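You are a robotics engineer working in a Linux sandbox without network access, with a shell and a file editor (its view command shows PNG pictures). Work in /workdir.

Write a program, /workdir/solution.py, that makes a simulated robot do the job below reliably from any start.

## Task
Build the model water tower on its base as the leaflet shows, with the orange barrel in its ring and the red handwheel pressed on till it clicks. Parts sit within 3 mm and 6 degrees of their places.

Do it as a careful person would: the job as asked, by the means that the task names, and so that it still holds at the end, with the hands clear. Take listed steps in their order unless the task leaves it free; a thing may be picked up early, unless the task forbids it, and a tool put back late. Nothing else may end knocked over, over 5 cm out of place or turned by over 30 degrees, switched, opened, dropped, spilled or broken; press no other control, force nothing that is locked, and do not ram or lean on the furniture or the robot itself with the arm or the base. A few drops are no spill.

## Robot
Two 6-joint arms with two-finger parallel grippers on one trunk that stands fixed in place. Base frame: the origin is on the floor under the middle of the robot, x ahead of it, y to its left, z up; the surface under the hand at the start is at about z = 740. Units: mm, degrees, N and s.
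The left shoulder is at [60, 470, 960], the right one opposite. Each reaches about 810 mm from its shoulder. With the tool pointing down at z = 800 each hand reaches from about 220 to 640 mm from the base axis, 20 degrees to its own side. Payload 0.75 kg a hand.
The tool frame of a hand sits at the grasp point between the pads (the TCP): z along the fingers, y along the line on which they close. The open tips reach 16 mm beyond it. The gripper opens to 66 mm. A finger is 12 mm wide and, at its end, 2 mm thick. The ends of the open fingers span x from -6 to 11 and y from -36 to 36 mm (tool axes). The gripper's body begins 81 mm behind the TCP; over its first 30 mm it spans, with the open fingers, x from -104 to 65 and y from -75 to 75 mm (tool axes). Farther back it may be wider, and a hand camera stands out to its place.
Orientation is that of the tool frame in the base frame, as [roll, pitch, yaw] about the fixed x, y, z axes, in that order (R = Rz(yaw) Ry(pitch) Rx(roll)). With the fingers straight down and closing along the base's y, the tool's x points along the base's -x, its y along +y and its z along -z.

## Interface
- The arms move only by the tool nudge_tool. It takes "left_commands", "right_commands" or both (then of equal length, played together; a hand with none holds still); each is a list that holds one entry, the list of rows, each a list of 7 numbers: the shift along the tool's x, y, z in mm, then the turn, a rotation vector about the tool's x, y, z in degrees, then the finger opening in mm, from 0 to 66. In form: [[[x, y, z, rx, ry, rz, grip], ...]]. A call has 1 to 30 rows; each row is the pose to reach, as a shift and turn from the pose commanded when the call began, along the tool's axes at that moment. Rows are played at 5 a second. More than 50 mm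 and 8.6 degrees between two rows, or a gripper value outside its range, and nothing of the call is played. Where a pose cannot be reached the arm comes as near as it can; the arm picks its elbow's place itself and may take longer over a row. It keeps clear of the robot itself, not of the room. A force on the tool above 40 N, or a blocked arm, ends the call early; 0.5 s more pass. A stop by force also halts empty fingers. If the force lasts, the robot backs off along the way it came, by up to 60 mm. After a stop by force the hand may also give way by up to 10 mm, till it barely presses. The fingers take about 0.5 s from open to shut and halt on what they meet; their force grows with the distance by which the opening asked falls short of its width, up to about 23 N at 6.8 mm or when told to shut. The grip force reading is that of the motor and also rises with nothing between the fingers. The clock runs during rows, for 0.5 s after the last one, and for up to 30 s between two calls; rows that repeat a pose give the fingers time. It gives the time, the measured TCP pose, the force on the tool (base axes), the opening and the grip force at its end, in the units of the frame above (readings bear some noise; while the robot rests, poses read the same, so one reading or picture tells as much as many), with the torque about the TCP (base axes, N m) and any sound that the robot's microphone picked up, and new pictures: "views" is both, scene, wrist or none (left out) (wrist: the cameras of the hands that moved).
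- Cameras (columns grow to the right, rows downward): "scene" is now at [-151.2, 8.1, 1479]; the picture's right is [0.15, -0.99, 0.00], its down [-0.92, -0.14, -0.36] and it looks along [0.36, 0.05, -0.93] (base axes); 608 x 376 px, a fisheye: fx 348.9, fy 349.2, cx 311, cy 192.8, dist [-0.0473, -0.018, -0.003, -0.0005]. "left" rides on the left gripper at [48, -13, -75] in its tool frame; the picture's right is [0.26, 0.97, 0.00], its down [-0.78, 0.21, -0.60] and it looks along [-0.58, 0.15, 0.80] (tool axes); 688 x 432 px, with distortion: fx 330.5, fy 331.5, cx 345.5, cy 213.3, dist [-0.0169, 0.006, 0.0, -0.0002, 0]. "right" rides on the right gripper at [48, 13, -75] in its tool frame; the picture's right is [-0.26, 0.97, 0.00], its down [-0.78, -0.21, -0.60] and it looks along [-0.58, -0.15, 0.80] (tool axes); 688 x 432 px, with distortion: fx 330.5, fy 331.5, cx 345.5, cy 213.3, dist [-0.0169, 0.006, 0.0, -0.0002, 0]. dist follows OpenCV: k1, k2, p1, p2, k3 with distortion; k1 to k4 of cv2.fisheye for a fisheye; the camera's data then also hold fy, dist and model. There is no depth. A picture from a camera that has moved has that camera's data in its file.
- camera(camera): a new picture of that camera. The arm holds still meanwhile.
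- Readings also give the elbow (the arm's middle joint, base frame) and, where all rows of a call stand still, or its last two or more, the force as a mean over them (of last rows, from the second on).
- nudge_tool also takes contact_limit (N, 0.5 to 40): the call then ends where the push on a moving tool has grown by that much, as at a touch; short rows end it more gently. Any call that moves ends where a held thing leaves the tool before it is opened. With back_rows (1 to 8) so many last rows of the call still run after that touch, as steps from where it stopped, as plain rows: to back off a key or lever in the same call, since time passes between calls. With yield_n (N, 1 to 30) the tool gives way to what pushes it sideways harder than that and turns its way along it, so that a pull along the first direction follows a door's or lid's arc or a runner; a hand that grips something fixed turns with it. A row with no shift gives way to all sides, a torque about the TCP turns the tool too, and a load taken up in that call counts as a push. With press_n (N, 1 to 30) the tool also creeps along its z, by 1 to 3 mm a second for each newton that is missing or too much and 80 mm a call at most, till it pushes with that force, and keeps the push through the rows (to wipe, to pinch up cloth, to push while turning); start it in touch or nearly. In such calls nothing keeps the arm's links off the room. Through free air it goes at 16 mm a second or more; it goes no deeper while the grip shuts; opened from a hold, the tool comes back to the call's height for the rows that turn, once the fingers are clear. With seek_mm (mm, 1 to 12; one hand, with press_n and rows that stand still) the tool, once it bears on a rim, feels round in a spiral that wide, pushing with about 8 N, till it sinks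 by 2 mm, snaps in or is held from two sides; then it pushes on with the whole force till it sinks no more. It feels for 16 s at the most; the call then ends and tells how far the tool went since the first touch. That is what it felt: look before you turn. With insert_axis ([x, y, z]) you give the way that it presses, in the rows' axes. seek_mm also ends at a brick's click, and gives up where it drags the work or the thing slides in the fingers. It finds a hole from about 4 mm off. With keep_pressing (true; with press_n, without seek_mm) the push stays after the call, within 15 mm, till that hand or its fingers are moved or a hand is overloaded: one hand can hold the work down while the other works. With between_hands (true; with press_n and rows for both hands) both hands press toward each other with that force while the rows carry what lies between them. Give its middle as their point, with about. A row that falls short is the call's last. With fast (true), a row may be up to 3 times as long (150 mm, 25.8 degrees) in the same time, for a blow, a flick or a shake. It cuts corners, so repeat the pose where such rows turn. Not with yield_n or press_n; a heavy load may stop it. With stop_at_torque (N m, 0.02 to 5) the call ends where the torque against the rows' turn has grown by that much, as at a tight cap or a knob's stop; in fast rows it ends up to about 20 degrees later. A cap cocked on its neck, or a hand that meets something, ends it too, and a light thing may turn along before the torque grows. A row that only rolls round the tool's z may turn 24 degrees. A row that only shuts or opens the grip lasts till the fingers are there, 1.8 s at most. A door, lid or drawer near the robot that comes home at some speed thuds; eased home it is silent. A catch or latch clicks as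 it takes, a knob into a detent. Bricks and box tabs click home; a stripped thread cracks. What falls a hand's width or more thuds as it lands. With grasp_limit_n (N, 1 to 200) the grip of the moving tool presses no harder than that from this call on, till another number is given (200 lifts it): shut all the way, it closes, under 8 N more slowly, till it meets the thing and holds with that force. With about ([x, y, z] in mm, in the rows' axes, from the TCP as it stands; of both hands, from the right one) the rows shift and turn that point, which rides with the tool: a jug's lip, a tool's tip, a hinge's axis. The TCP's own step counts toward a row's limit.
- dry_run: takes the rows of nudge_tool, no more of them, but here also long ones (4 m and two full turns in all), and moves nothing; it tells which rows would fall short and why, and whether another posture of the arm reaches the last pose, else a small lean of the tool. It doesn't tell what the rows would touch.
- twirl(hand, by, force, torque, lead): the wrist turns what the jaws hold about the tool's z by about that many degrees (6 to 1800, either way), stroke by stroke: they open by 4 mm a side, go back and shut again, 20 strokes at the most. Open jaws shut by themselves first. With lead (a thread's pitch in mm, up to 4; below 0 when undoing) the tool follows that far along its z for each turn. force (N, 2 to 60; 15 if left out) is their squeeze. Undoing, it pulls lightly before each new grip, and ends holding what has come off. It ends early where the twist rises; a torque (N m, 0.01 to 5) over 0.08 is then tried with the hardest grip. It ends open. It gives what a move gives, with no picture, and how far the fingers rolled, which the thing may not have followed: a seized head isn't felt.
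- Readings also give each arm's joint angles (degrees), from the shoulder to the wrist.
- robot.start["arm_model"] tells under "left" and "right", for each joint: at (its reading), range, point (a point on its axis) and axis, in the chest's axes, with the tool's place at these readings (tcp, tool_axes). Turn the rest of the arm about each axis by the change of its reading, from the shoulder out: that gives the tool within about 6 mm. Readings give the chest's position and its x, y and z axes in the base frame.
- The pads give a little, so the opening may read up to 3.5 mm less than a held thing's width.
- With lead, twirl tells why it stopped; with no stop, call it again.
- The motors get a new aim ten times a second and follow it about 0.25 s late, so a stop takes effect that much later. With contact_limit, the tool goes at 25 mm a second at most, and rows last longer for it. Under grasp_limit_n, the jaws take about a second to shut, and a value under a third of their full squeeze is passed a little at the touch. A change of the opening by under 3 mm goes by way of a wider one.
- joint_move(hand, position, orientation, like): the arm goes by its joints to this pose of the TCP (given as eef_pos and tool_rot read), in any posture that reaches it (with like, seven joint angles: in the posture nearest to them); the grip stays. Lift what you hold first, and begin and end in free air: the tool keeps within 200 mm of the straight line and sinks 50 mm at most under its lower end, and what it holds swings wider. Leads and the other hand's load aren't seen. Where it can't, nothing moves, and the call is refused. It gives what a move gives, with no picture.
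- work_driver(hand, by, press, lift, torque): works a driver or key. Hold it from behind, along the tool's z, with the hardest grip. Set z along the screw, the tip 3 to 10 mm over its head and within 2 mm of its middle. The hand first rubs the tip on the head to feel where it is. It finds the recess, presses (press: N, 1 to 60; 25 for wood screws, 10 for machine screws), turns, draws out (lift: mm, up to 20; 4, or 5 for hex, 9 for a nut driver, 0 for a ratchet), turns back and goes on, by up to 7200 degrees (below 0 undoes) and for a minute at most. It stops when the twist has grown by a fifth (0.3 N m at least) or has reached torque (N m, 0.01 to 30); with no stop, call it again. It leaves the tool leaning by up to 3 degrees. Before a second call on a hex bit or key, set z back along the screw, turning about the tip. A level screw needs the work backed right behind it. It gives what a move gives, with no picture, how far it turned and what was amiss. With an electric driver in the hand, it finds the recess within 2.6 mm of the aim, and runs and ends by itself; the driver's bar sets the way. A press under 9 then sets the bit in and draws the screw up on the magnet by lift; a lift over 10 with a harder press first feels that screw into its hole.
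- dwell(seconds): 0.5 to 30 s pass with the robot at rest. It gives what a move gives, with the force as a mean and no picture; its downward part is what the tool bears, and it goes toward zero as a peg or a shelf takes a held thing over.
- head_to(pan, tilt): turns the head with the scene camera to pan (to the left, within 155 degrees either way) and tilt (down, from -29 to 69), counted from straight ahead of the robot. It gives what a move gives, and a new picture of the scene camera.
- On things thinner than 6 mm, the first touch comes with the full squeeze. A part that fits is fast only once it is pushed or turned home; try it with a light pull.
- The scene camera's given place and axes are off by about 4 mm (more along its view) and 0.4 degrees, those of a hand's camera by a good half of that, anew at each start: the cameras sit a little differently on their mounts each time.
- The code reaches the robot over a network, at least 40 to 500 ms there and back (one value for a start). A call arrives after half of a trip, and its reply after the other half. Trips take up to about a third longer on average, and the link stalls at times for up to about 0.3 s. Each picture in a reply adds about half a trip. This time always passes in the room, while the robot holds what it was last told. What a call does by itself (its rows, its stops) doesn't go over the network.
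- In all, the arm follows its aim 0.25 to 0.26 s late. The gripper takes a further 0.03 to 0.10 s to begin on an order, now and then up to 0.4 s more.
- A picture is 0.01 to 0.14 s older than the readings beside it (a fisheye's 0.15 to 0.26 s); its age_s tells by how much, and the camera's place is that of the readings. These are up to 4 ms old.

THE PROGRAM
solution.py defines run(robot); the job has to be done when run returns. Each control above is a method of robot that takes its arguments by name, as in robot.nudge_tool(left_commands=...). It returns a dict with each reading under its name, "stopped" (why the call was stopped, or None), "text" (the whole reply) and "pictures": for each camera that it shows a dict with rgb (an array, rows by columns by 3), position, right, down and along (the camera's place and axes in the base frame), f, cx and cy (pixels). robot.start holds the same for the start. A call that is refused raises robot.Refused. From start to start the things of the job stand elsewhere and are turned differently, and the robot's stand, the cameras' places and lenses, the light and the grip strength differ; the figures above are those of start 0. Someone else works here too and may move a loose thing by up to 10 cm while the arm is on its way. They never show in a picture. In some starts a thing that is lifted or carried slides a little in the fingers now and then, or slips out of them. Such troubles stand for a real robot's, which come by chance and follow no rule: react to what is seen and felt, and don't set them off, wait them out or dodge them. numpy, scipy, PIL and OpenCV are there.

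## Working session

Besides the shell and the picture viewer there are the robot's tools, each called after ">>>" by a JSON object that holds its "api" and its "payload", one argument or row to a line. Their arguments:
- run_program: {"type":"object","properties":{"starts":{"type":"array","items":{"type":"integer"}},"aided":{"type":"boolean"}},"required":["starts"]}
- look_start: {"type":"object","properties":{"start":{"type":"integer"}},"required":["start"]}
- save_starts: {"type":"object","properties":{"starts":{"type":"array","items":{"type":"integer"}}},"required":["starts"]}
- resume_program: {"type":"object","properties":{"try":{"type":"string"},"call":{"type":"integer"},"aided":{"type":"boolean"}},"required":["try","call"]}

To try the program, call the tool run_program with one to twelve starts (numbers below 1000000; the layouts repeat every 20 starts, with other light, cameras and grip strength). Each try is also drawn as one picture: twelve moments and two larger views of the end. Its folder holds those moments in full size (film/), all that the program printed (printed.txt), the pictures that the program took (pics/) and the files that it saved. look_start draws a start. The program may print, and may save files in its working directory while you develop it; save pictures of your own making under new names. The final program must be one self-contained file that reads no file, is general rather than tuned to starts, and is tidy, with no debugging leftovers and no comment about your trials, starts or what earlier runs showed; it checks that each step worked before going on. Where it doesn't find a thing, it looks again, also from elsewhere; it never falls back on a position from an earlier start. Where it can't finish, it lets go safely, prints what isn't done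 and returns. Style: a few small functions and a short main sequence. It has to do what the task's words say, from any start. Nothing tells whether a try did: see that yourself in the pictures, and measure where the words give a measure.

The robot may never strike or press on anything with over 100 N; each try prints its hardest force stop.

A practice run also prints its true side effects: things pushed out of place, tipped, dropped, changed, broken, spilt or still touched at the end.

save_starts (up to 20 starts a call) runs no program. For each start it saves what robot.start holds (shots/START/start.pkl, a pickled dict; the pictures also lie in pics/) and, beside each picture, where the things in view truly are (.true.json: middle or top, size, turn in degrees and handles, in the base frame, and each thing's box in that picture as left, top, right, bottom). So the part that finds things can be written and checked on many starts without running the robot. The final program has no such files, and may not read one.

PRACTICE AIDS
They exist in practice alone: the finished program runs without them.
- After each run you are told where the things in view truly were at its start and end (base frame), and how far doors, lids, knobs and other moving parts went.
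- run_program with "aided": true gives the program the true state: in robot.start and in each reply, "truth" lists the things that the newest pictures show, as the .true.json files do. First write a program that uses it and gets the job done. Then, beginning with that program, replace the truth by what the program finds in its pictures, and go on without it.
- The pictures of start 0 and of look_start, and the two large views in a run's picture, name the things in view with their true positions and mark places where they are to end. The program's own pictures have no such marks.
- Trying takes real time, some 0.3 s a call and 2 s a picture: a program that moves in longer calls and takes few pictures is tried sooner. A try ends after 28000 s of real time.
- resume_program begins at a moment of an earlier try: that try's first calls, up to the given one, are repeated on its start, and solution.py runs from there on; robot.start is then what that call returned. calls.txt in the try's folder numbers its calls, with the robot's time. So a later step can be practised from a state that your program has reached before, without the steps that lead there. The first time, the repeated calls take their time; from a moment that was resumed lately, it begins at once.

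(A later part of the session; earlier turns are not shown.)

```bash
cd /workdir; wc -l dev/*.py | tail -50
```

```text
    17 dev/main1.py
    47 dev/mk.py
    32 dev/mock0.py
    72 dev/models.py
    14 dev/mont.py
    26 dev/ov.py
    25 dev/pc1.py
    15 dev/pl1.py
    43 dev/pl2.py
   150 dev/plan.py
    18 dev/plot.py
    13 dev/ps1.py
    49 dev/ps2.py
    16 dev/ps3.py
    14 dev/refit.py
    10 dev/rp.py
  1840 dev/solution_v1.py
    23 dev/st.py
     6 dev/sub.py
    10 dev/t1.py
    28 dev/t2.py
     9 dev/t3.py
    12 dev/tb.py
    30 dev/tf1.py
    20 dev/tf2.py
    10 dev/tf3.py
    47 dev/tools.py
   275 dev/vis.py
    13 dev/w1.py
    13 dev/w10.py
    11 dev/w11.py
    35 dev/w12.py
    16 dev/w13.py
    25 dev/w14.py
    11 dev/w15.py
    15 dev/w16.py
    32 dev/w17.py
    19 dev/w18.py
     8 dev/w19.py
    18 dev/w2.py
    14 dev/w20.py
    13 dev/w3.py
    23 dev/w4.py
    14 dev/w5.py
     9 dev/w6.py
     6 dev/w7.py
     8 dev/w8.py
     6 dev/w9.py
    61 dev/x1.py
  6776 total
```

```bash
cd /workdir/dev; cat act.py
```

```text
from plan import *


# ---------------------------------------------------------------- picking up and putting down

IN_HAND = np.array([1.0, 0.4, 1.0, 1.2, 2.5, 1.2])
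PINCH = pose((FINGER_MIDDLE, 0, 10))
NUDGED = np.array([0.7, 0.7, 0.05, 0.03, 0.03, 0.5])


def look(cell, hand, *names):
    view = cell.picture(hand)
    return {name: cell.measure(view, name) for name in names}


def tool_for(cell, name, T):
    """The tool's pose that puts the held thing at T."""
    return T @ inv(cell.belief.value[name])


def loosen_hold(cell, name, factor):
    cell.belief.loosen(name, scatter(factor * IN_HAND, inv(cell.belief.value[name]) @ PINCH))


def pick(cell, hand, name, grip, rise):
    """Looks at a thing on the way to it, grips it and lifts it."""
    def tool(back):
        return cell.where(name) @ grip.tool @ pose((0, 0, -back))

    opening = opening_for(grip.width, TAKING)
    cell.make_room(hand, cell.posture_for(hand, np.array([tool(BACK), tool(0), raised(tool(0), rise)])))
    cell.travel(hand, cell.posture_for(hand, tool(BACK)))
    cell.set_grip(hand, OPEN)
    cell.belief.loosen(name, rough_spread(name, cell.where(name), 6) / 16)
    for back, strict in ((32, True), (15, False), (0, False)):
        if not cell.measure(cell.picture(hand), name, strict) and strict:
            raise Lost(name)
        if cell.room_for(hand, cell.posture_for(hand, tool(0)), cell.scene([name, *HANDS]), opening) < -2:
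            raise Lost(name)
        cell.set_grip(hand, opening)
        cell.slide(hand, tool(back), 8)
    cell.settle(hand, tool(0), (tool(0) @ PINCH)[:3, 3], 1.2, 3)
    held = moved(twist(inv(cell.where(hand)) @ tool(0)) * [1, 0, 1, 0, 1, 0]) @ inv(grip.tool)
    cell.set_grip(hand, 0)
    if not -3.8 < cell.width[hand] - grip.width < 3:
        raise Lost(name)
    cell.gripped[hand] = cell.width[hand]
    cell.put(name, hand, held, np.zeros(6))
    loosen_hold(cell, name, 1)
    lift(cell, hand, name, rise)


def lift(cell, hand, name, rise):
    """Raises a gripped thing. One that stands in the rack is set upright first, lest it jam and take the rack along."""
    T = cell.where(name)
    racked = name in RACK_PLACES and norm((cell.belief.between('rack', name) - RACK_PLACES[name])[:3, 3]) < 10
    watched = racked and look(cell, hand, 'rack')['rack']
    for shake in (0, 2, 3):
        if racked:
            T = pose(T[:3, 3], (0, 0, heading(T)))
            cell.slide(hand, tool_for(cell, name, T), 3, False)
        lifted = T @ pose((0, 0, rise)) if name in RACK_PLACES and tilt(T) < 20 else raised(T, rise)
        cell.slide(hand, tool_for(cell, name, lifted), 1 if shake else 5, False, shake)
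        cell.belief.loosen('rack', NUDGED * bool(watched))
        if look(cell, hand, name, *['rack'] * bool(watched)).get('rack') is not False:
            return
    raise Trouble(f'the {name} is stuck in the rack')


def let_go(cell, hand):
    """Opens the fingers a little, short of anything that they meet, and draws them back."""
    for name in cell.held(hand):
        cell.put(name, None, cell.where(name), rough_spread(name, cell.where(name), 3))
    cell.relax(hand)
    if cell.grip[hand] == 0:
        cell.set_grip(hand, opening_for(cell.width[hand] + 2, LEAVING))
        if cell.width[hand] < cell.grip[hand] - 2:
            cell.set_grip(hand, cell.width[hand] - 1)
    cell.slide(hand, cell.where(hand) @ pose((0, 0, -BACK)), 8, False)


def see_held(cell, hand, name, marks=()):
    """Measures the held thing, which may have slid in the fingers, and the marks that it is to meet."""
    views = [cell.picture(eye) for eye in [OTHER[hand]] * bool(marks) + [hand]]
    if marks and not any([cell.measure(view, mark) for view in views for mark in marks]):
        raise Lost('base')
    for factor in (0.7, 3):
        loosen_hold(cell, name, factor)
        seen = [cell.measure(view, name) for view in views]
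        if True in seen and (False not in seen or factor > 1):
            return
    raise Trouble(f'the {name} is not seen in the hand')


def height_over(cell, name, target):
    return cell.where(name)[2, 3] - target[2, 3]


def sink(cell, hand, name, target, bottom):
    """Lowers the held thing to that height over its target; where it sticks, pushes harder and wiggles it."""
    sticks, height = 0, height_over(cell, name, target)
    while height > bottom and sticks < 4:
        goal, before = max(bottom - 2, height - (7 if sticks else 16)) - 3 * sticks, height
        cell.slide(hand, tool_for(cell, name, raised(target, goal)), 0.7 if sticks else 3, False, sticks and 2.5 + 0.5 * sticks)
        height = min(height, height_over(cell, name, target))
        sticks = sticks + 1 if height > before - 4 or height > goal + 4 + 3 * sticks else 0
    return height <= bottom


def tipped(seat, target, outward):
    """A pose near the target that leans away from the tower, shifted so far outward."""
    away = turn(2, np.degrees(np.arctan2(seat.place[1, 3], seat.place[0, 3])))
    return target @ away @ pose((outward, 0, 0), (0, 9, 0)) @ inv(away)


def pass_gate(cell, hand, name, seat, gate, bottom):
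    """Lines the part up over one gate, watched by both hands, and lowers it through."""
    level, *marks = gate
    for _ in range(4):
        for height, within in ((level + 6, 1.2), (level + 3.5, 0.7)):
            see_held(cell, hand, name, marks)
            target = seat.where(cell, marks[0])
            entry = tipped(seat, target, -2) if seat.tipped else target
            cell.settle(hand, tool_for(cell, name, raised(entry, height)), raised(target, level)[:3, 3], within)
        for outward in (-2, 2.5) if seat.tipped else ():
            cell.slide(hand, tool_for(cell, name, raised(tipped(seat, target, outward), level - 3)), 1, False)
        if sink(cell, hand, name, target, max(bottom, level - 6)) and sink(cell, hand, name, target, bottom) \
                or height_over(cell, name, target) < seat.slack:
            return
        cell.relax(hand)
        cell.slide(hand, tool_for(cell, name, raised(target, level + 8)), 4, False)
        cell.belief.loosen('base', NUDGED)
    raise Trouble(f'the {name} does not go in')


def watch(cell, hand, name, seat, level):
    """Brings the other hand to where it will see the part meet a gate."""
    watcher, target, thing = OTHER[hand], seat.where(cell), THINGS[name]
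    tools = tool_for(cell, name, np.array([raised(target, height) for height in (level + 5, 0, seat.rise)]))
    arms = [arm_scene(hand, q, cell.width[hand]) for q in cell.posture_for(hand, np.r_[tools, tools[1:2] @ pose((0, 0, -BACK))])]
    things, part = cell.scene(HANDS), [(thing.hulls, raised(target, height)) for height in (0, seat.rise)]
    foot = apply(raised(target, level + 5), thinned(thing.shape.points[thing.shape.points[:, 2] < 12], 12))
    ahead = unit((foot.mean(0) - (tools[0] @ MOUNT[hand])[:3, 3]) * [1, 1, 0])
    unlike = [side * 0.87 * ahead - (0, 0, 0.5) for side in (1, -1)]
    _, q = viewpoint(cell, watcher, foot, things + part + sum(arms, []), 150, 30, unlike, things + arms[0])
    cell.travel(watcher, park_posture(watcher) if q is None or cell.route(watcher, q) is None else q)
    cell.set_grip(watcher, OPEN)


def carry(cell, hand, name, seat):
    postures = cell.posture_for(hand, tool_for(cell, name, np.array([raised(seat.where(cell), z) for z in (seat.rise, 0)])))
    cell.make_room(hand, postures)
    cell.travel(hand, postures[0])


def put_down(cell, hand, name, seat):
    carry(cell, hand, name, seat)
    with suppress(Trouble):
        see_held(cell, hand, name)
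    cell.settle(hand, tool_for(cell, name, raised(seat.place, 24)), seat.place[:3, 3], 1.0)
    if not sink(cell, hand, name, seat.place, 8):
        raise Trouble(f'the {name} does not come down')
    cell.slide(hand, tool_for(cell, name, raised(seat.place, -3)), 2, False)
    let_go(cell, hand)


def insert(cell, hand, name, seat):
    carry(cell, hand, name, seat)
    cell.belief.loosen('base', NUDGED)
    cell.clicked &= name != 'wheel'
    try:
        for gate, bottom in zip(seat.gates, [level + 9 for level, *_ in seat.gates[1:]] + [2 + seat.catch]):
            watch(cell, hand, name, seat, gate[0])
            pass_gate(cell, hand, name, seat, gate, bottom)
    except Trouble:
        if cell.held(hand):
            cell.slide(hand, raised(cell.where(hand), seat.rise - height_over(cell, name, seat.where(cell))), 3, False)
        raise
    cell.slide(hand, tool_for(cell, name, raised(seat.where(cell, 'base'), -3)), 2, False)
    cell.put(name, seat.holder, seat.on(seat.holder), np.ones(6))
    let_go(cell, hand)
    cell.belief.loosen('base', 2 * NUDGED)
    look(cell, OTHER[hand], 'base')


def transfer(cell, name, seat):
    """Makes one move of a thing toward its seat; if that fails in the hand, the thing is put back."""
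    move = plan_move(cell, name, seat)
    cell.belief.turn_frame(name, move.symmetry)
    origin = Seat(None, cell.where(name), rise=move.rise)
    try:
        pick(cell, move.hand, name, move.grip, move.rise)
        (insert if move.seat.gates else put_down)(cell, move.hand, name, move.seat)
    except Trouble:
        with suppress(Trouble):
            if cell.held(move.hand):
                put_down(cell, move.hand, name, origin)
        if cell.grip[move.hand] == 0:
            let_go(cell, move.hand)
        raise


# ---------------------------------------------------------------- the job

def is_seated(cell, name):
    """Whether a part is seen at its seat from two sides; if so, it counts as part of the tower from here on."""
    seat, thing, seen = SEATS[name], THINGS[name], []
    if norm(middle_of(thing.shape, seat.where(cell)) - middle_of(thing.shape, cell.where(name))) > 8:
        return False
    cell.put(name, seat.holder, cell.belief.between(seat.holder, name), [2, 2, 3, 1.5, 1.5, 0.1 if thing.round else 2.5])
    for view in views_of(cell, name, 4, elevation=40):
        cell.belief.loosen('base', NUDGED)
        seen += [cell.measure(view, other) for other in dict.fromkeys(['base', seat.holder, name])][-1:]
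        if seen.count(True) - seen.count(False) == 2:
            break
    else:
        raise Lost(name)
    error = thing.offset(seat.where(cell), cell.where(name))
    if max(norm(error[:2]), abs(error[2]), norm(error[3:]) / 2) > 2.6 + seat.catch:
        return False
    cell.put(name, seat.holder, seat.on(seat.holder) @ moved(error * [0.7, 0.7, 0.3, 0.5, 0.5, 0.7]), [0.4, 0.4, 0.3, 0.7, 0.7, 0.7])
    return True


def install(cell, name):
    """Moves a part until it is seen at its seat. After a failure, it and what it rests on are sought anew."""
    cell.tried.clear()
    if is_missing(cell, name):
        locate(cell, name)
    for _ in range(12):
        try:
            if is_seated(cell, name):
                return
            transfer(cell, name, SEATS[name])
        except Trouble as trouble:
            print(f'{trouble}; trying again')
            for other in dict.fromkeys([getattr(trouble, 'name', cell.root(name)), cell.root(name), name]):
                (find if other == 'rack' else locate)(cell, other)
            map_bare_table(cell)
            position_base(cell)
    raise Trouble(f'the {name} could not be fitted')


def press_wheel(cell):
    """Pushes the handwheel down with shut fingertips, harder and harder, until it has clicked."""
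    for depth in (6, 12, 20, 30):
        if cell.clicked:
            return
        move = plan_move(cell, 'wheel', SEATS['wheel'])
        hand, tool = move.hand, cell.where('wheel') @ move.symmetry @ move.grip.tool
        cell.make_room(hand, cell.posture_for(hand, np.array([raised(tool, 40), tool])))
        cell.travel(hand, cell.posture_for(hand, raised(tool, 40)))
        look(cell, hand, 'base', 'wheel')
        cell.set_grip(hand, 0)
        tips = (tool @ pose((FINGER_MIDDLE, 0, 16)))[:3, 3]
        tool = shifted(tool, apply(cell.where('wheel'), [(0, 0, 10)])[0] - tips)
        cell.settle(hand, raised(tool, 8), tips, 1)
        cell.slide(hand, raised(tool, -depth), 1.5, False)
        cell.slide(hand, raised(tool, 40), 8, False)
        cell.set_grip(hand, OPEN)
    if not cell.clicked:
        raise Trouble('the wheel does not click')


def survey(cell):
    """Finds everything, and learns the errors of both arms from looks at the base."""
    for hand in HANDS:
        cell.measure_mount(cell.view(hand, cell.robot.start['pictures'][hand]), hand)
        cell.restart(hand)
    for name in THINGS:
        forget(cell, name)
    for name, place in RACK_PLACES.items():
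        cell.put(name, 'rack', place, [1, 1, 0.1, 2, 2, 2])
    view = overview(cell)
    for name in ('leaflet', 'rack', 'base'):
        for sighting in sightings(cell, view, name)[:1]:
            adopt(cell, view, name, sighting)
    locate(cell, 'base')
    for hand in HANDS:
        for view in views_of(cell, 'base', 3, [hand]):
            cell.measure(view, 'base')
    for name in ('rack', 'platform', 'frame', 'green', 'roof', 'cream', 'barrel', 'wheel'):
        find(cell, name)
    locate(cell, 'base')
    map_bare_table(cell)


def drag_base(cell, goal):
    """Slides the base over the table. It is too heavy to be carried, so the hand only takes some of its weight."""
    move = plan_move(cell, 'base', Seat(None, goal, rise=THINGS['base'].lift))
    hand, lag = move.hand, np.zeros(3)
    try:
        pick(cell, hand, 'base', move.grip, move.rise)
        for _ in range(4):
            cell.slide(hand, tool_for(cell, 'base', shifted(raised(goal, move.rise), lag)), 4, False)
            see_held(cell, hand, 'base')
            miss = twist(goal @ inv(cell.where('base')))[5], (goal - cell.where('base'))[:3, 3] * [1, 1, 0]
            if abs(miss[0]) < 3 and norm(miss[1]) < 5:
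                break
            lag = np.clip(lag + 0.8 * miss[1], -15, 15)
        cell.slide(hand, raised(cell.where(hand), goal[2, 3] - cell.where('base')[2, 3] - 2), 4, False)
    finally:
        if cell.grip[hand] == 0:
            let_go(cell, hand)


def position_base(cell):
    """Moves the base, while it is bare and if need be, to where every seat can be reached."""
    for _ in range(4):
        goal = best_base_pose(cell) if cell.family('base') == ['base'] else None
        if goal is None:
            return
        with suppress(Trouble):
            drag_base(cell, goal)
        locate(cell, 'base')


def run(robot):
    cell, left_to_do = Cell(robot), list(SEATS)
    try:
        survey(cell)
        position_base(cell)
        for name in SEATS:
            install(cell, name)
            if name == 'wheel':
                press_wheel(cell)
            left_to_do.remove(name)
        print('The water tower is built.')
    except Trouble as trouble:
        print(f'Not done: {", ".join(left_to_do)}, because {trouble}.')
    for hand in HANDS:
        with suppress(Trouble):
            if cell.grip[hand] == 0:
                let_go(cell, hand)
            cell.park(hand)
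```

```bash
cd /workdir/dev; cat arm.py cell.py
```

```text
from geom import *


# ---------------------------------------------------------------- the arms

HANDS = ('left', 'right')
OTHER = {'left': 'right', 'right': 'left'}
SHOULDER = {'left': (60, 470, 960), 'right': (60, -470, 960)}
UPPER_ARM, FOREARM, WRIST = (59.55, 0, 300), 300, 199.7
LINKS = [(2, (0, 0, 0)), (1, UPPER_ARM), (1, (0, 0, FOREARM)), (2, (0, 0, 0)), (1, (0, 0, 0)), (2, (0, 0, WRIST))]
LOWEST = np.array([-100, -85, 22, -130, 12, -168])
HIGHEST = np.array([100, 64, 150, 130, 119, 168])
MOUNT = {'left': pose((47.8, -12.65, -74.5), (-31.15, -23.97, 72.4)),
         'right': pose((47.8, 12.65, -74.5), (-25.7, -33.35, 100.76))}
OPEN = 66


def joint_frames(hand, q):
    """The frames of the six joints, and the tool's."""
    T, frames = pose(SHOULDER[hand]), []
    for j, (axis, link) in enumerate(LINKS):
        frames.append(T @ turn(axis, q[..., j]))
        T = frames[-1] @ pose(link)
    return frames + [T]


def forward(hand, q):
    return joint_frames(hand, q)[-1]


def inverse(hand, T):
    """Joint angles for tool poses; NaN where they are out of reach."""
    x, y, z = np.moveaxis(T[..., :3, 3] - WRIST * T[..., :3, 2] - SHOULDER[hand], -1, 0)
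    upper, crank = norm(UPPER_ARM), np.arctan2(UPPER_ARM[0], UPPER_ARM[2])
    with np.errstate(invalid='ignore'):
        bend = np.arccos((x * x + y * y + z * z - upper ** 2 - FOREARM ** 2) / (2 * upper * FOREARM))
    waist = np.arctan2(y, x)
    lift = np.arctan2(np.hypot(x, y), z) - np.arctan2(FOREARM * np.sin(bend), upper + FOREARM * np.cos(bend))
    M = turn(1, -np.degrees(lift + bend)) @ turn(2, -np.degrees(waist)) @ T
    return np.degrees(np.stack([waist, lift - crank, bend + crank, np.arctan2(M[..., 1, 2], M[..., 0, 2]),
                                np.arccos(np.clip(M[..., 2, 2], -1, 1)), np.arctan2(M[..., 2, 1], -M[..., 2, 0])], -1))


def pointing(yaw, lean):
    """Tool orientations that point down and, by the lean, toward the yaw."""
    return every(turn(2, yaw), turn(1, 180 - np.asarray(lean)))


def strain(q):
    """How awkward postures are; infinite beyond the joints' ranges."""
    margin = np.nan_to_num(np.minimum(q - LOWEST, HIGHEST - q), nan=-1)
    cost = np.maximum(0, 1 - margin / [20, 12, 30, 60, 20, 30]) ** 2 @ [1, 1, 2.5, 1, 1, 1]
    return np.where(margin.min(-1) < 0, np.inf, cost)


def gravity_load(hand, q):
    """The torque of the arm's weight on each joint, in N m."""
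    frames = joint_frames(hand, q)
    shoulder, elbow, wrist = (frames[j][..., :3, 3] for j in (1, 2, 3))
    masses = [(1, (shoulder + elbow) / 2, 1.0), (2, (elbow + wrist) / 2, 1.1), (5, wrist + 90 * frames[5][..., :3, 2], 1.0)]
    return np.stack([sum(np.cross(frames[j][..., :3, axis], at - frames[j][..., :3, 3])[..., 2] * -0.0098 * mass
                         for link, at, mass in masses if link >= j) for j, (axis, _) in enumerate(LINKS)], -1)


def friction_band(hand, q):
    """The middle and the half width of the band in which each joint comes to rest off its command."""
    load = gravity_load(hand, q)
    return load * [0, 0.155, 0.07, 0.5, 0.3, 0], abs(load) * [0, 0.06, 0, 0, 0, 0] + [0.12, 0.45, 0.28, 0.07, 0.14, 0.07]


# ---------------------------------------------------------------- the hand

FINGER_TIP = [(8.2, 35.4, 16), (-1.7, 35.4, 16), (-1.7, 32.9, 16), (8.2, 32.8, 16)]
FINGER_KNEE = [(20, 59, -42), (-21.6, 57, -42), (-21.6, 38.4, -42), (18.9, 40, -42)]
FINGER_ROOT = [(31, 62, -50), (-25, 62, -50), (-25, 39, -50), (31, 40, -50)]
FINGER_FOOT = [(25, 62, -85), (-28, 62, -85), (-28, 40, -85), (25, 40, -85)]
HAND_BODY = [((-22, 22), (-75, 75), (-111, -81)), ((-25, 25), (-30, 30), (-220, -111)),
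             ((22, 65), (-22, 22), (-100, -64)), ((-104, -25), (-25, 25), (-155, -105))]


def finger_rings(opening, *sections):
    rings = np.add(sections, [0, (opening - OPEN) / 2, 0])
    return rings, (rings * [1, -1, 1])[:, ::-1]


def finger_shape():
    shape = Shape([Solid('dark', rings) for rings in finger_rings(OPEN, FINGER_KNEE, FINGER_TIP)], 1.0)
    shape.weight *= shape.points[:, 2] > -40
    return shape


@lru_cache(None)
def finger_hulls(opening):
    return [Hull(rings.reshape(-1, 3)) for sections in ((FINGER_KNEE, FINGER_TIP), (FINGER_FOOT, FINGER_ROOT, FINGER_KNEE))
            for rings in finger_rings(opening, *sections)]


BODY_HULLS = [brick('dark', *sides).hull for sides in HAND_BODY]


@lru_cache(None)
def hand_balls(opening):
    """Balls (x, y, z, radius) that fill the hand, with more room to spare the farther they are from the tips."""
    sections = np.array([FINGER_FOOT, FINGER_ROOT, FINGER_KNEE, FINGER_TIP])
    balls = []
    for z in (14.7, 11.5, 7.5, 2.5, -4, -12, -22, -35, -52, -72):
        ring = np.array([[np.interp(z, sections[:, 0, 2], sections[:, k, i]) for i in (0, 1)] for k in range(4)])
        (x0, y0), (x1, y1) = ring.min(0), ring.max(0)
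        r = (y1 - y0) / 2
        balls += [(x, side * (y0 + r + (opening - OPEN) / 2), z, r + 0.05 * (16 - z)) for side in (1, -1)
                  for x in np.linspace(x0 + r, x1 - r, int(np.ceil((x1 - x0) / (2 * r))))]
    for sides in HAND_BODY:
        r = np.ptp(sides, axis=1).min() / 2
        axes = [np.linspace(low + r, high - r, int(np.ceil((high - low) / (2 * r)))) for low, high in sides]
        balls += [(*at, r + 7) for at in product(*axes)]
    return np.array(balls)


def arm_balls(hand, q, carried):
    """The balls that the tool carries and those of the forearm, in the base frame, for many postures."""
    frames = joint_frames(hand, q)
    forearm = np.c_[np.zeros((5, 2)), np.linspace(0, -240, 5)]
    return (np.concatenate([apply(frames[-1], carried[:, :3]), apply(frames[3], forearm)], -2),
            np.r_[carried[:, 3], [42] * 5])
from kit import *
from vis import *


# ---------------------------------------------------------------- keeping clear

TABLE, CLUTTER = 740, 16
ROOM = [brick('dark', (-300, 195), (-700, 700), (700, 840)).hull, brick('dark', (0, 900), (-900, -640), (700, 1300)).hull]
FOREARM_HULL = brick('dark', (-30, 30), (-30, 30), (-260, 30)).hull
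FAR = 30
JOINT_SWAY = np.array([3, 3, 2, 1, 1, 0.5])
JOINT_STEPS = np.array([size * unit(np.array(step)) / JOINT_SWAY for size in (6, 18) for step in product((-1, 0, 1), repeat=6)
                        if 0 < np.count_nonzero(step) < 4])
GRID = 4
BENCH_X, BENCH_Y = range(255, 800, GRID), range(-640, 560, GRID)
BENCH = np.array(list(product(BENCH_X, BENCH_Y, [TABLE])), float)


class Trouble(Exception):
    """A step didn't go as it should."""


class Lost(Trouble):
    def __init__(self, name):
        super().__init__(f'the {name} is not where it should be')
        self.name = name


def clearance(scene, centres, radii, floor=TABLE):
    """The least gap between each set of balls and the table or the hulls of a scene, up to FAR."""
    gaps = np.minimum(centres[..., 2] - floor - radii, FAR)
    radii = np.broadcast_to(radii, gaps.shape)
    for hulls, T in scene:
        corners = apply(T, np.vstack([hull.corners for hull in hulls]))
        near = np.maximum(corners.min(0) - centres, centres - corners.max(0)).max(-1) - radii < FAR
        if near.any():
            local = apply(inv(T), centres[near])
            gaps[near] = np.minimum(gaps[near], np.min([hull.gap(local) for hull in hulls], 0) - radii[near])
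    return gaps.min(-1)


def arm_scene(hand, q, opening):
    frames = joint_frames(hand, q)
    return [(BODY_HULLS + finger_hulls(round(opening)), frames[-1]), ([FOREARM_HULL], frames[3])]


def stepped(hand, corners, length, angle):
    """Postures along straight lines between the corners, no farther apart than that; the first is left out."""
    path = []
    for start, end in zip(corners, corners[1:]):
        T = forward(hand, np.linspace(start, end, 5))
        steps = twist(inv(T[:-1]) @ T[1:])
        count = 4 * max(norm(steps[:, :3], axis=1).max() / length, norm(steps[:, 3:], axis=1).max() / angle)
        path += list(np.linspace(start, end, int(count) + 2)[1:])


def park_posture(hand):
    return inverse(hand, shifted(pointing(0, 5)[0], np.add(SHOULDER[hand], (240, 0, 120)) * [1, 0.85, 1]))


# ---------------------------------------------------------------- the robot and its room

class Cell:
    def __init__(self, robot):
        self.robot, self.belief = robot, Belief()
        self.known, self.command, self.width = [], {}, {}
        self.grip = dict.fromkeys(HANDS, OPEN)
        self.aim, self.side, self.trim, self.whites, self.gripped = {}, {}, {}, {}, {}
        self.clicked, self.tried, self.bare = False, [], np.zeros((len(BENCH_X), len(BENCH_Y)))
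        self.take(robot.start)

    def call(self, control, **arguments):
        try:
            reply = getattr(self.robot, control)(**arguments)
        except self.robot.Refused as refusal:
            raise Trouble(f'{control} was refused: {refusal}')
        self.take(reply)
        return reply

    def take(self, reply):
        for sound in re.findall('click|snap|pop', ' '.join(re.findall('heard.*', reply.get('text', '')))):
            self.clicked = sound != 'pop'
        for hand in HANDS if 'left_eef_pos' in reply else ():
            T = pose(reply[hand + '_eef_pos'], Rotation.from_euler('xyz', reply[hand + '_tool_rot'], True).as_rotvec(True))
            self.belief.read(hand, inverse(hand, T))
            self.width[hand] = reply[hand + '_gripper_width']

    def put(self, name, parent, T, spread):
        self.belief.set(name, parent, T, spread)
        self.known += [name] * (name not in self.known)

    def where(self, name):
        return self.belief.where(name)

    def held(self, hand):
        return [name for name in self.known if self.belief.parent[name] == hand]

    def root(self, name):
        """The loose thing that carries the named one, or that one itself."""
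        return self.root(self.belief.parent[name]) if self.belief.parent[name] in THINGS else name

    def family(self, name):
        """A thing and all that it carries."""
        return [name] + [member for other in self.known if self.belief.parent[other] == name for member in self.family(other)]

    def scene(self, without=()):
        """The hulls of the things and of the arms, each group with its pose."""
        things = [(THINGS[name].hulls, self.where(name)) for name in self.known
                  if name not in without and self.belief.parent[name] not in without]
        return things + [part for hand in HANDS if hand not in without
                         for part in arm_scene(hand, self.belief.posture(hand), self.width[hand])]

    def bare_around(self, points):
        """How far the table is bare around the places under the points."""
        cells = np.clip(((points - BENCH[0])[..., :2] / GRID).round(), 0, np.subtract(self.bare.shape, 1)).astype(int)
        return self.bare[cells[..., 0], cells[..., 1]]

    def room_for(self, hand, q, scene, opening=None, loaded=True):
        """The clearance of an arm, and of what it holds, in each of the postures."""
        balls = [hand_balls(round(opening or self.width[hand]))]
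        for name in self.held(hand) if loaded else ():
            points = apply(self.belief.value[name], thinned(THINGS[name].shape.points, 80))
            balls.append(np.c_[points, np.ones(len(points))])
        centres, radii = arm_balls(hand, q, np.vstack(balls))
        over_clutter = (radii > 12) & (self.bare_around(centres) < radii)
        return clearance(scene + [(ROOM, np.eye(4))], centres, radii, TABLE + CLUTTER * over_clutter)

    # moving

    def restart(self, hand):
        """Gives the arm a known command that holds it where it is."""
        q = self.aim[hand] = self.belief.joints[hand]
        self.command[hand], self.side[hand], self.trim[hand] = q - friction_band(hand, q)[0], np.zeros(6), np.zeros(6)
        T = forward(hand, self.command[hand])
        self.call('joint_move', hand=hand, position=T[:3, 3].tolist(),
                  orientation=Rotation.from_matrix(T[:3, :3]).as_euler('xyz', True).tolist())

    def play(self, hand, commands):
        """Sends joint commands as rows of nudge_tool."""
        commands = stepped(hand, [self.command[hand], *commands], 46, 8)
        for first in range(0, len(commands), 30):
            batch = commands[first:first + 30]
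            rows = twist(inv(forward(hand, self.command[hand])) @ forward(hand, batch))
            rows = np.c_[rows, np.full(len(rows), self.grip[hand])]
            stopped = self.call('nudge_tool', **{hand + '_commands': [rows.tolist()]})['stopped']
            self.command[hand] = batch[-1]
            for arm in HANDS if stopped else ():
                self.restart(arm)
            for name in self.held(hand):
                if 'left the tool' in str(stopped) or self.width[hand] < self.gripped[hand] - 2.2:
                    self.put(name, None, self.where(name), np.ones(6))
                    raise Trouble(f'the {name} slipped out')
            if stopped:
                raise Trouble(f'the {hand} arm was stopped: {stopped}')

    def follow(self, hand, path, free=True, shake=0):
        """Leads the arm through true postures; each joint's command runs ahead by its friction.

        What a move in free air falls short by is made up for in the next one. With shake the tool also circles."""
        wanted = path - self.belief.value[hand + ' joints']
        middle, half = friction_band(hand, wanted)
        sides = []
        for step in np.diff(np.vstack([self.belief.joints[hand] if free else self.aim[hand], wanted]), axis=0):
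            self.side[hand] = np.where(abs(step) > 0.03, np.sign(step), self.side[hand])
            sides.append(self.side[hand])
        trims = self.trim[hand] * 0.93 ** np.arange(len(path))[:, None]
        commands = wanted - middle + sides * half + trims
        circle = shake * turn(2, 72 * np.arange(len(path)))[:, :3, 0]
        self.aim[hand] = wanted[-1]
        self.play(hand, [*inverse(hand, shifted(forward(hand, commands), circle)), commands[-1]] if shake else commands)
        if free:
            bias = trims[-1] + wanted[-1] - self.belief.joints[hand]
            self.trim[hand], self.aim[hand] = np.clip(0.6 * bias, -0.7, 0.7), self.belief.joints[hand]
            if abs(bias[:3]).max() > 2:
                self.restart(hand)

    def relax(self, hand):
        """Takes the load off the arm's joints."""
        q = self.aim[hand] = self.belief.joints[hand]
        self.side[hand] = np.zeros(6)
        self.play(hand, [q - friction_band(hand, q)[0] + self.trim[hand] / 2])

    def posture_for(self, hand, T):
        q = inverse(hand, T @ inv(self.belief.value[hand]))
        if np.isnan(q).any() or (q < LOWEST - 5).any() or (q > HIGHEST + 4).any():
            raise Trouble(f'the {hand} arm cannot reach far enough')
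        return q

    def slide(self, hand, T, step=12, free=True, shake=0):
        """Moves the tool along a straight line; unless it is free, from where it was last sent."""
        start = self.where(hand)
        if not free:
            start = forward(hand, self.aim[hand] + self.belief.value[hand + ' joints']) @ self.belief.value[hand]
        way = twist(inv(start) @ T)
        count = int(max(norm(way[:3]) / step, norm(way[3:]) / 4)) + 1
        poses = np.array([start @ moved(way * (i + 1) / count) for i in range(count)])
        self.follow(hand, self.posture_for(hand, poses), free, shake)

    def settle(self, hand, T, point, within, tries=4):
        """Corrects the tool's pose until a point that rides with it (base frame, at the goal) is in place."""
        for _ in range(tries):
            error = self.where(hand) @ inv(T)
            miss = apply(error, [point])[0] - point
            if norm(miss * [1, 1, 0.3]) < within and norm(twist(error)[3:]) < within:
                return
            self.slide(hand, T, 6)

    def is_clear(self, hand, corners, scene):
        path = np.vstack([corners[0], stepped(hand, corners, 12, 4)])
        gaps = self.room_for(hand, path, scene)
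        covered = np.r_[0, np.cumsum(norm(np.diff(forward(hand, path)[:, :3, 3], axis=0), axis=1))]
        wanted = np.minimum(gaps[0] + 0.15 * covered, gaps[-1] + 0.15 * (covered[-1] - covered))
        return (gaps > np.minimum(wanted, 20) - 2).all()

    def ways_out(self, hand, q, scene):
        """Postures in the open, above or behind a given one, that can be reached from it in a straight line."""
        T = forward(hand, q)
        ways = np.vstack([(0, 0, 1), -T[:3, 2], -pointing(np.arange(0, 360, 45), 45)[:, :3, 2]])
        vias = np.vstack([inverse(hand, shifted([T] * len(ways), size * ways)) for size in (45, 110, 190)])
        vias = np.vstack([vias, q - [(0, 8, 0, 0, 0, 0), (0, 16, -4, 0, 0, 0), (0, 28, -10, 0, 0, 0)]])
        vias = vias[np.isfinite(strain(vias))]
        return [[via] for via in vias if self.room_for(hand, via, scene) > 18 and self.is_clear(hand, [q, via], scene)]

    def way_home(self, hand, q, scene):
        """Corners of a way to the parking posture that winds toward ever more room, if one is found."""
        home, corners = park_posture(hand), [q]
        for _ in range(25):
            if self.is_clear(hand, [corners[-1], home], scene):
                return corners + [home]
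            steps = corners[-1] + JOINT_STEPS
            merit = np.minimum(self.room_for(hand, steps, scene), 24) - 0.08 * norm((steps - home) * JOINT_SWAY, axis=1) - strain(steps)
            clear = (step for step in steps[np.argsort(-merit)[:20]] if self.is_clear(hand, [corners[-1], step], scene))
            corners += islice(clear, 1)

    def route(self, hand, goal):
        """Corners of a clear way to a posture, if there is one: straight, or by way of postures in the open."""
        scene, start = self.scene([hand]), self.belief.posture(hand)
        if self.is_clear(hand, [start, goal], scene):
            return [start, goal]
        routes = [[start, *out, *middle, *back, goal] for out, middle, back in
                  product([[], *self.ways_out(hand, start, scene)], ([], [park_posture(hand)]), [[], *self.ways_out(hand, goal, scene)])]
        blocked = set()
        for corners in sorted(routes, key=lambda r: norm(np.diff(r, axis=0) * JOINT_SWAY, axis=1).sum()):
            for leg in zip(map(tuple, corners), map(tuple, corners[1:])):
                if leg in blocked or not self.is_clear(hand, np.array(leg), scene):
                    blocked.add(leg)
                    break
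            else:
                return corners
        out, back = self.way_home(hand, start, scene), self.way_home(hand, goal, scene)
        return out and back and out + back[-2::-1]

    def travel(self, hand, goal):
        corners, path = self.route(hand, goal), []
        if corners is None and not self.held(OTHER[hand]) and self.route(OTHER[hand], park_posture(OTHER[hand])):
            self.park(OTHER[hand])
            corners = self.route(hand, goal)
        if corners is None:
            raise Trouble(f'there is no clear way for the {hand} arm')
        for start, end in zip(corners, corners[1:]):
            line = np.vstack([start, stepped(hand, [start, end], 40, 7.5)])
            path += [0.6 * line[0] + 0.4 * line[1], *line[1:-1], 0.3 * line[-2] + 0.7 * line[-1], line[-1]]
        self.follow(hand, np.array(path))

    def park(self, hand):
        if abs(self.belief.posture(hand) - park_posture(hand)).max() > 8:
            self.travel(hand, park_posture(hand))

    def make_room(self, hand, postures):
        """Parks the other arm if it is in the way of these postures."""
        other = OTHER[hand]
        if self.room_for(hand, postures, arm_scene(other, self.belief.posture(other), self.width[other])).min() < FAR - 5:
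            self.park(other)

    def set_grip(self, hand, opening):
        if opening != self.grip[hand]:
            self.grip[hand] = opening
            self.play(hand, [self.command[hand]] * 3)

    # seeing

    def picture(self, camera):
        return self.view(camera, self.call('camera', camera=camera)['pictures'][camera])

    def view(self, camera, picture):
        view = View(picture, camera + ' eye')
        if camera not in HANDS:
            axes = Rotation.from_matrix(np.transpose([picture[key] for key in ('right', 'down', 'along')]))
            self.belief.set(view.eye, None, pose(picture['position'], axes.as_rotvec(True)), [4, 4, 6, 0.4, 0.4, 0.4])
        view.white = self.whites.get(camera, view.white)
        view.balance(apply(inv(self.where(view.eye)), BENCH[::9]))
        self.whites[camera] = view.white
        return view

    def screens(self, eye, without):
        back = inv(self.where(eye))
        own = self.belief.parent[eye]
        scene = [(THINGS[name].hulls, self.where(name)) for name in self.known if name not in without]
        for hand in HANDS:
            scene += ([(finger_hulls(round(self.width[hand])), self.where(hand))] if hand == own else
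                      arm_scene(hand, self.belief.posture(hand), self.width[hand]))
        return [(hulls, back @ T, 0.7) for hulls, T in scene]

    def measure(self, view, name, strict=False):
        """Fits a thing near where it is believed to be. None: not in view; False: not there."""
        prior, spread = self.belief.between(view.eye, name), self.belief.doubt(view.eye, name)[0]
        shape, screens = THINGS[name].shape, self.screens(view.eye, [name])
        T, information, match, count = fit(view, shape, prior, spread, screens)
        if count < 30:
            return None
        if match < 0.36 or strict and (match < 0.42 or view.painted(shape, visible_patches(view, shape, T, screens), T) < 0.2):
            return False
        self.belief.update(view.eye, name, T, information)
        return True

    def measure_mount(self, view, hand):
        """Learns from the open fingers how the camera sits on the hand."""
        prior, spread = self.belief.between(view.eye, hand), self.belief.doubt(view.eye, hand)[0]
        T, information, match, _ = fit(view, finger_shape(), prior, spread, starts=[pose((0, 0, z)) for z in (-3, 0, 3)])
        if match > 0.45:
            self.belief.update(view.eye, hand, T, information / 4)


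# ---------------------------------------------------------------- viewpoints

GAZE = unit(np.array([0, -0.2, 1]))
VIEW_TURNS = every(pointing(np.arange(0, 360, 20), [0, 12, 24, 36, 48, 60, 72]), turn(2, [0, 40, -40, 90, -90]))


def in_sight(eye, points, scene):
    """Which points a hand's camera at that pose has between its open fingers, with nothing before them."""
    x, y, z = apply(inv(eye), points).T
    seen = (abs(y) < 0.6 * z) & ((abs(x) < 0.3 * z) | (y < -0.3 * z) & (abs(x) < 0.9 * z))
    for hulls, T in scene:
        back = inv(T)
        for hull in hulls:
            seen &= ~hull.hides((back @ eye)[:3, 3], apply(back, points), -0.5)
    return seen


def viewpoint(cell, hand, points, scene, distance=170, elevation=45, unlike=(), hiding=()):
    """The cost and the best posture from which a hand's camera sees the points broadside, along none of the unlike lines."""
    eyes = VIEW_TURNS @ MOUNT[hand]
    sights = np.tile(eyes[:, :3, :3] @ GAZE, (4, 1))
    reach = distance * np.repeat([1, 1.3, 1.7, 2.2], len(eyes))
    tools = shifted(np.tile(VIEW_TURNS, (4, 1, 1)), points.mean(0) - reach[:, None] * sights - np.tile(eyes[:, :3, 3], (4, 1)))
    q = inverse(hand, tools)
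    cost = (strain(q) + 2.5 * (reach / distance - 1) + ((np.degrees(np.arcsin(-sights[:, 2])) - elevation) / 25) ** 2
            + np.nan_to_num(abs(q - cell.belief.posture(hand)).max(1)) / 200)
    thin = inv(np.cov(points.T) + 4 * np.eye(3))
    cost += 2 * (1 - np.sqrt(np.einsum('ni,ij,nj->n', sights, thin, sights) / np.linalg.eigvalsh(thin)[-1]))
    for sight in unlike:
        cost += 3 * np.exp(-(norm(sights - sight, axis=1) / 0.5) ** 2)
    order, best = np.argsort(cost)[:np.isfinite(cost).sum()], (np.inf, None)
    batches = (order[first:first + 150] for first in range(0, len(order), 150))
    roomy = (i for batch in batches for i in batch[cell.room_for(hand, q[batch], scene, OPEN) > 22])
    for i in islice(roomy, 150):
        if cost[i] >= best[0]:
            break
        seen = in_sight(tools[i] @ MOUNT[hand], points, hiding).mean()
        if seen > 0.3 and cost[i] + 8 * (1 - seen) < best[0]:
            best = cost[i] + 8 * (1 - seen), q[i]
    return best
```

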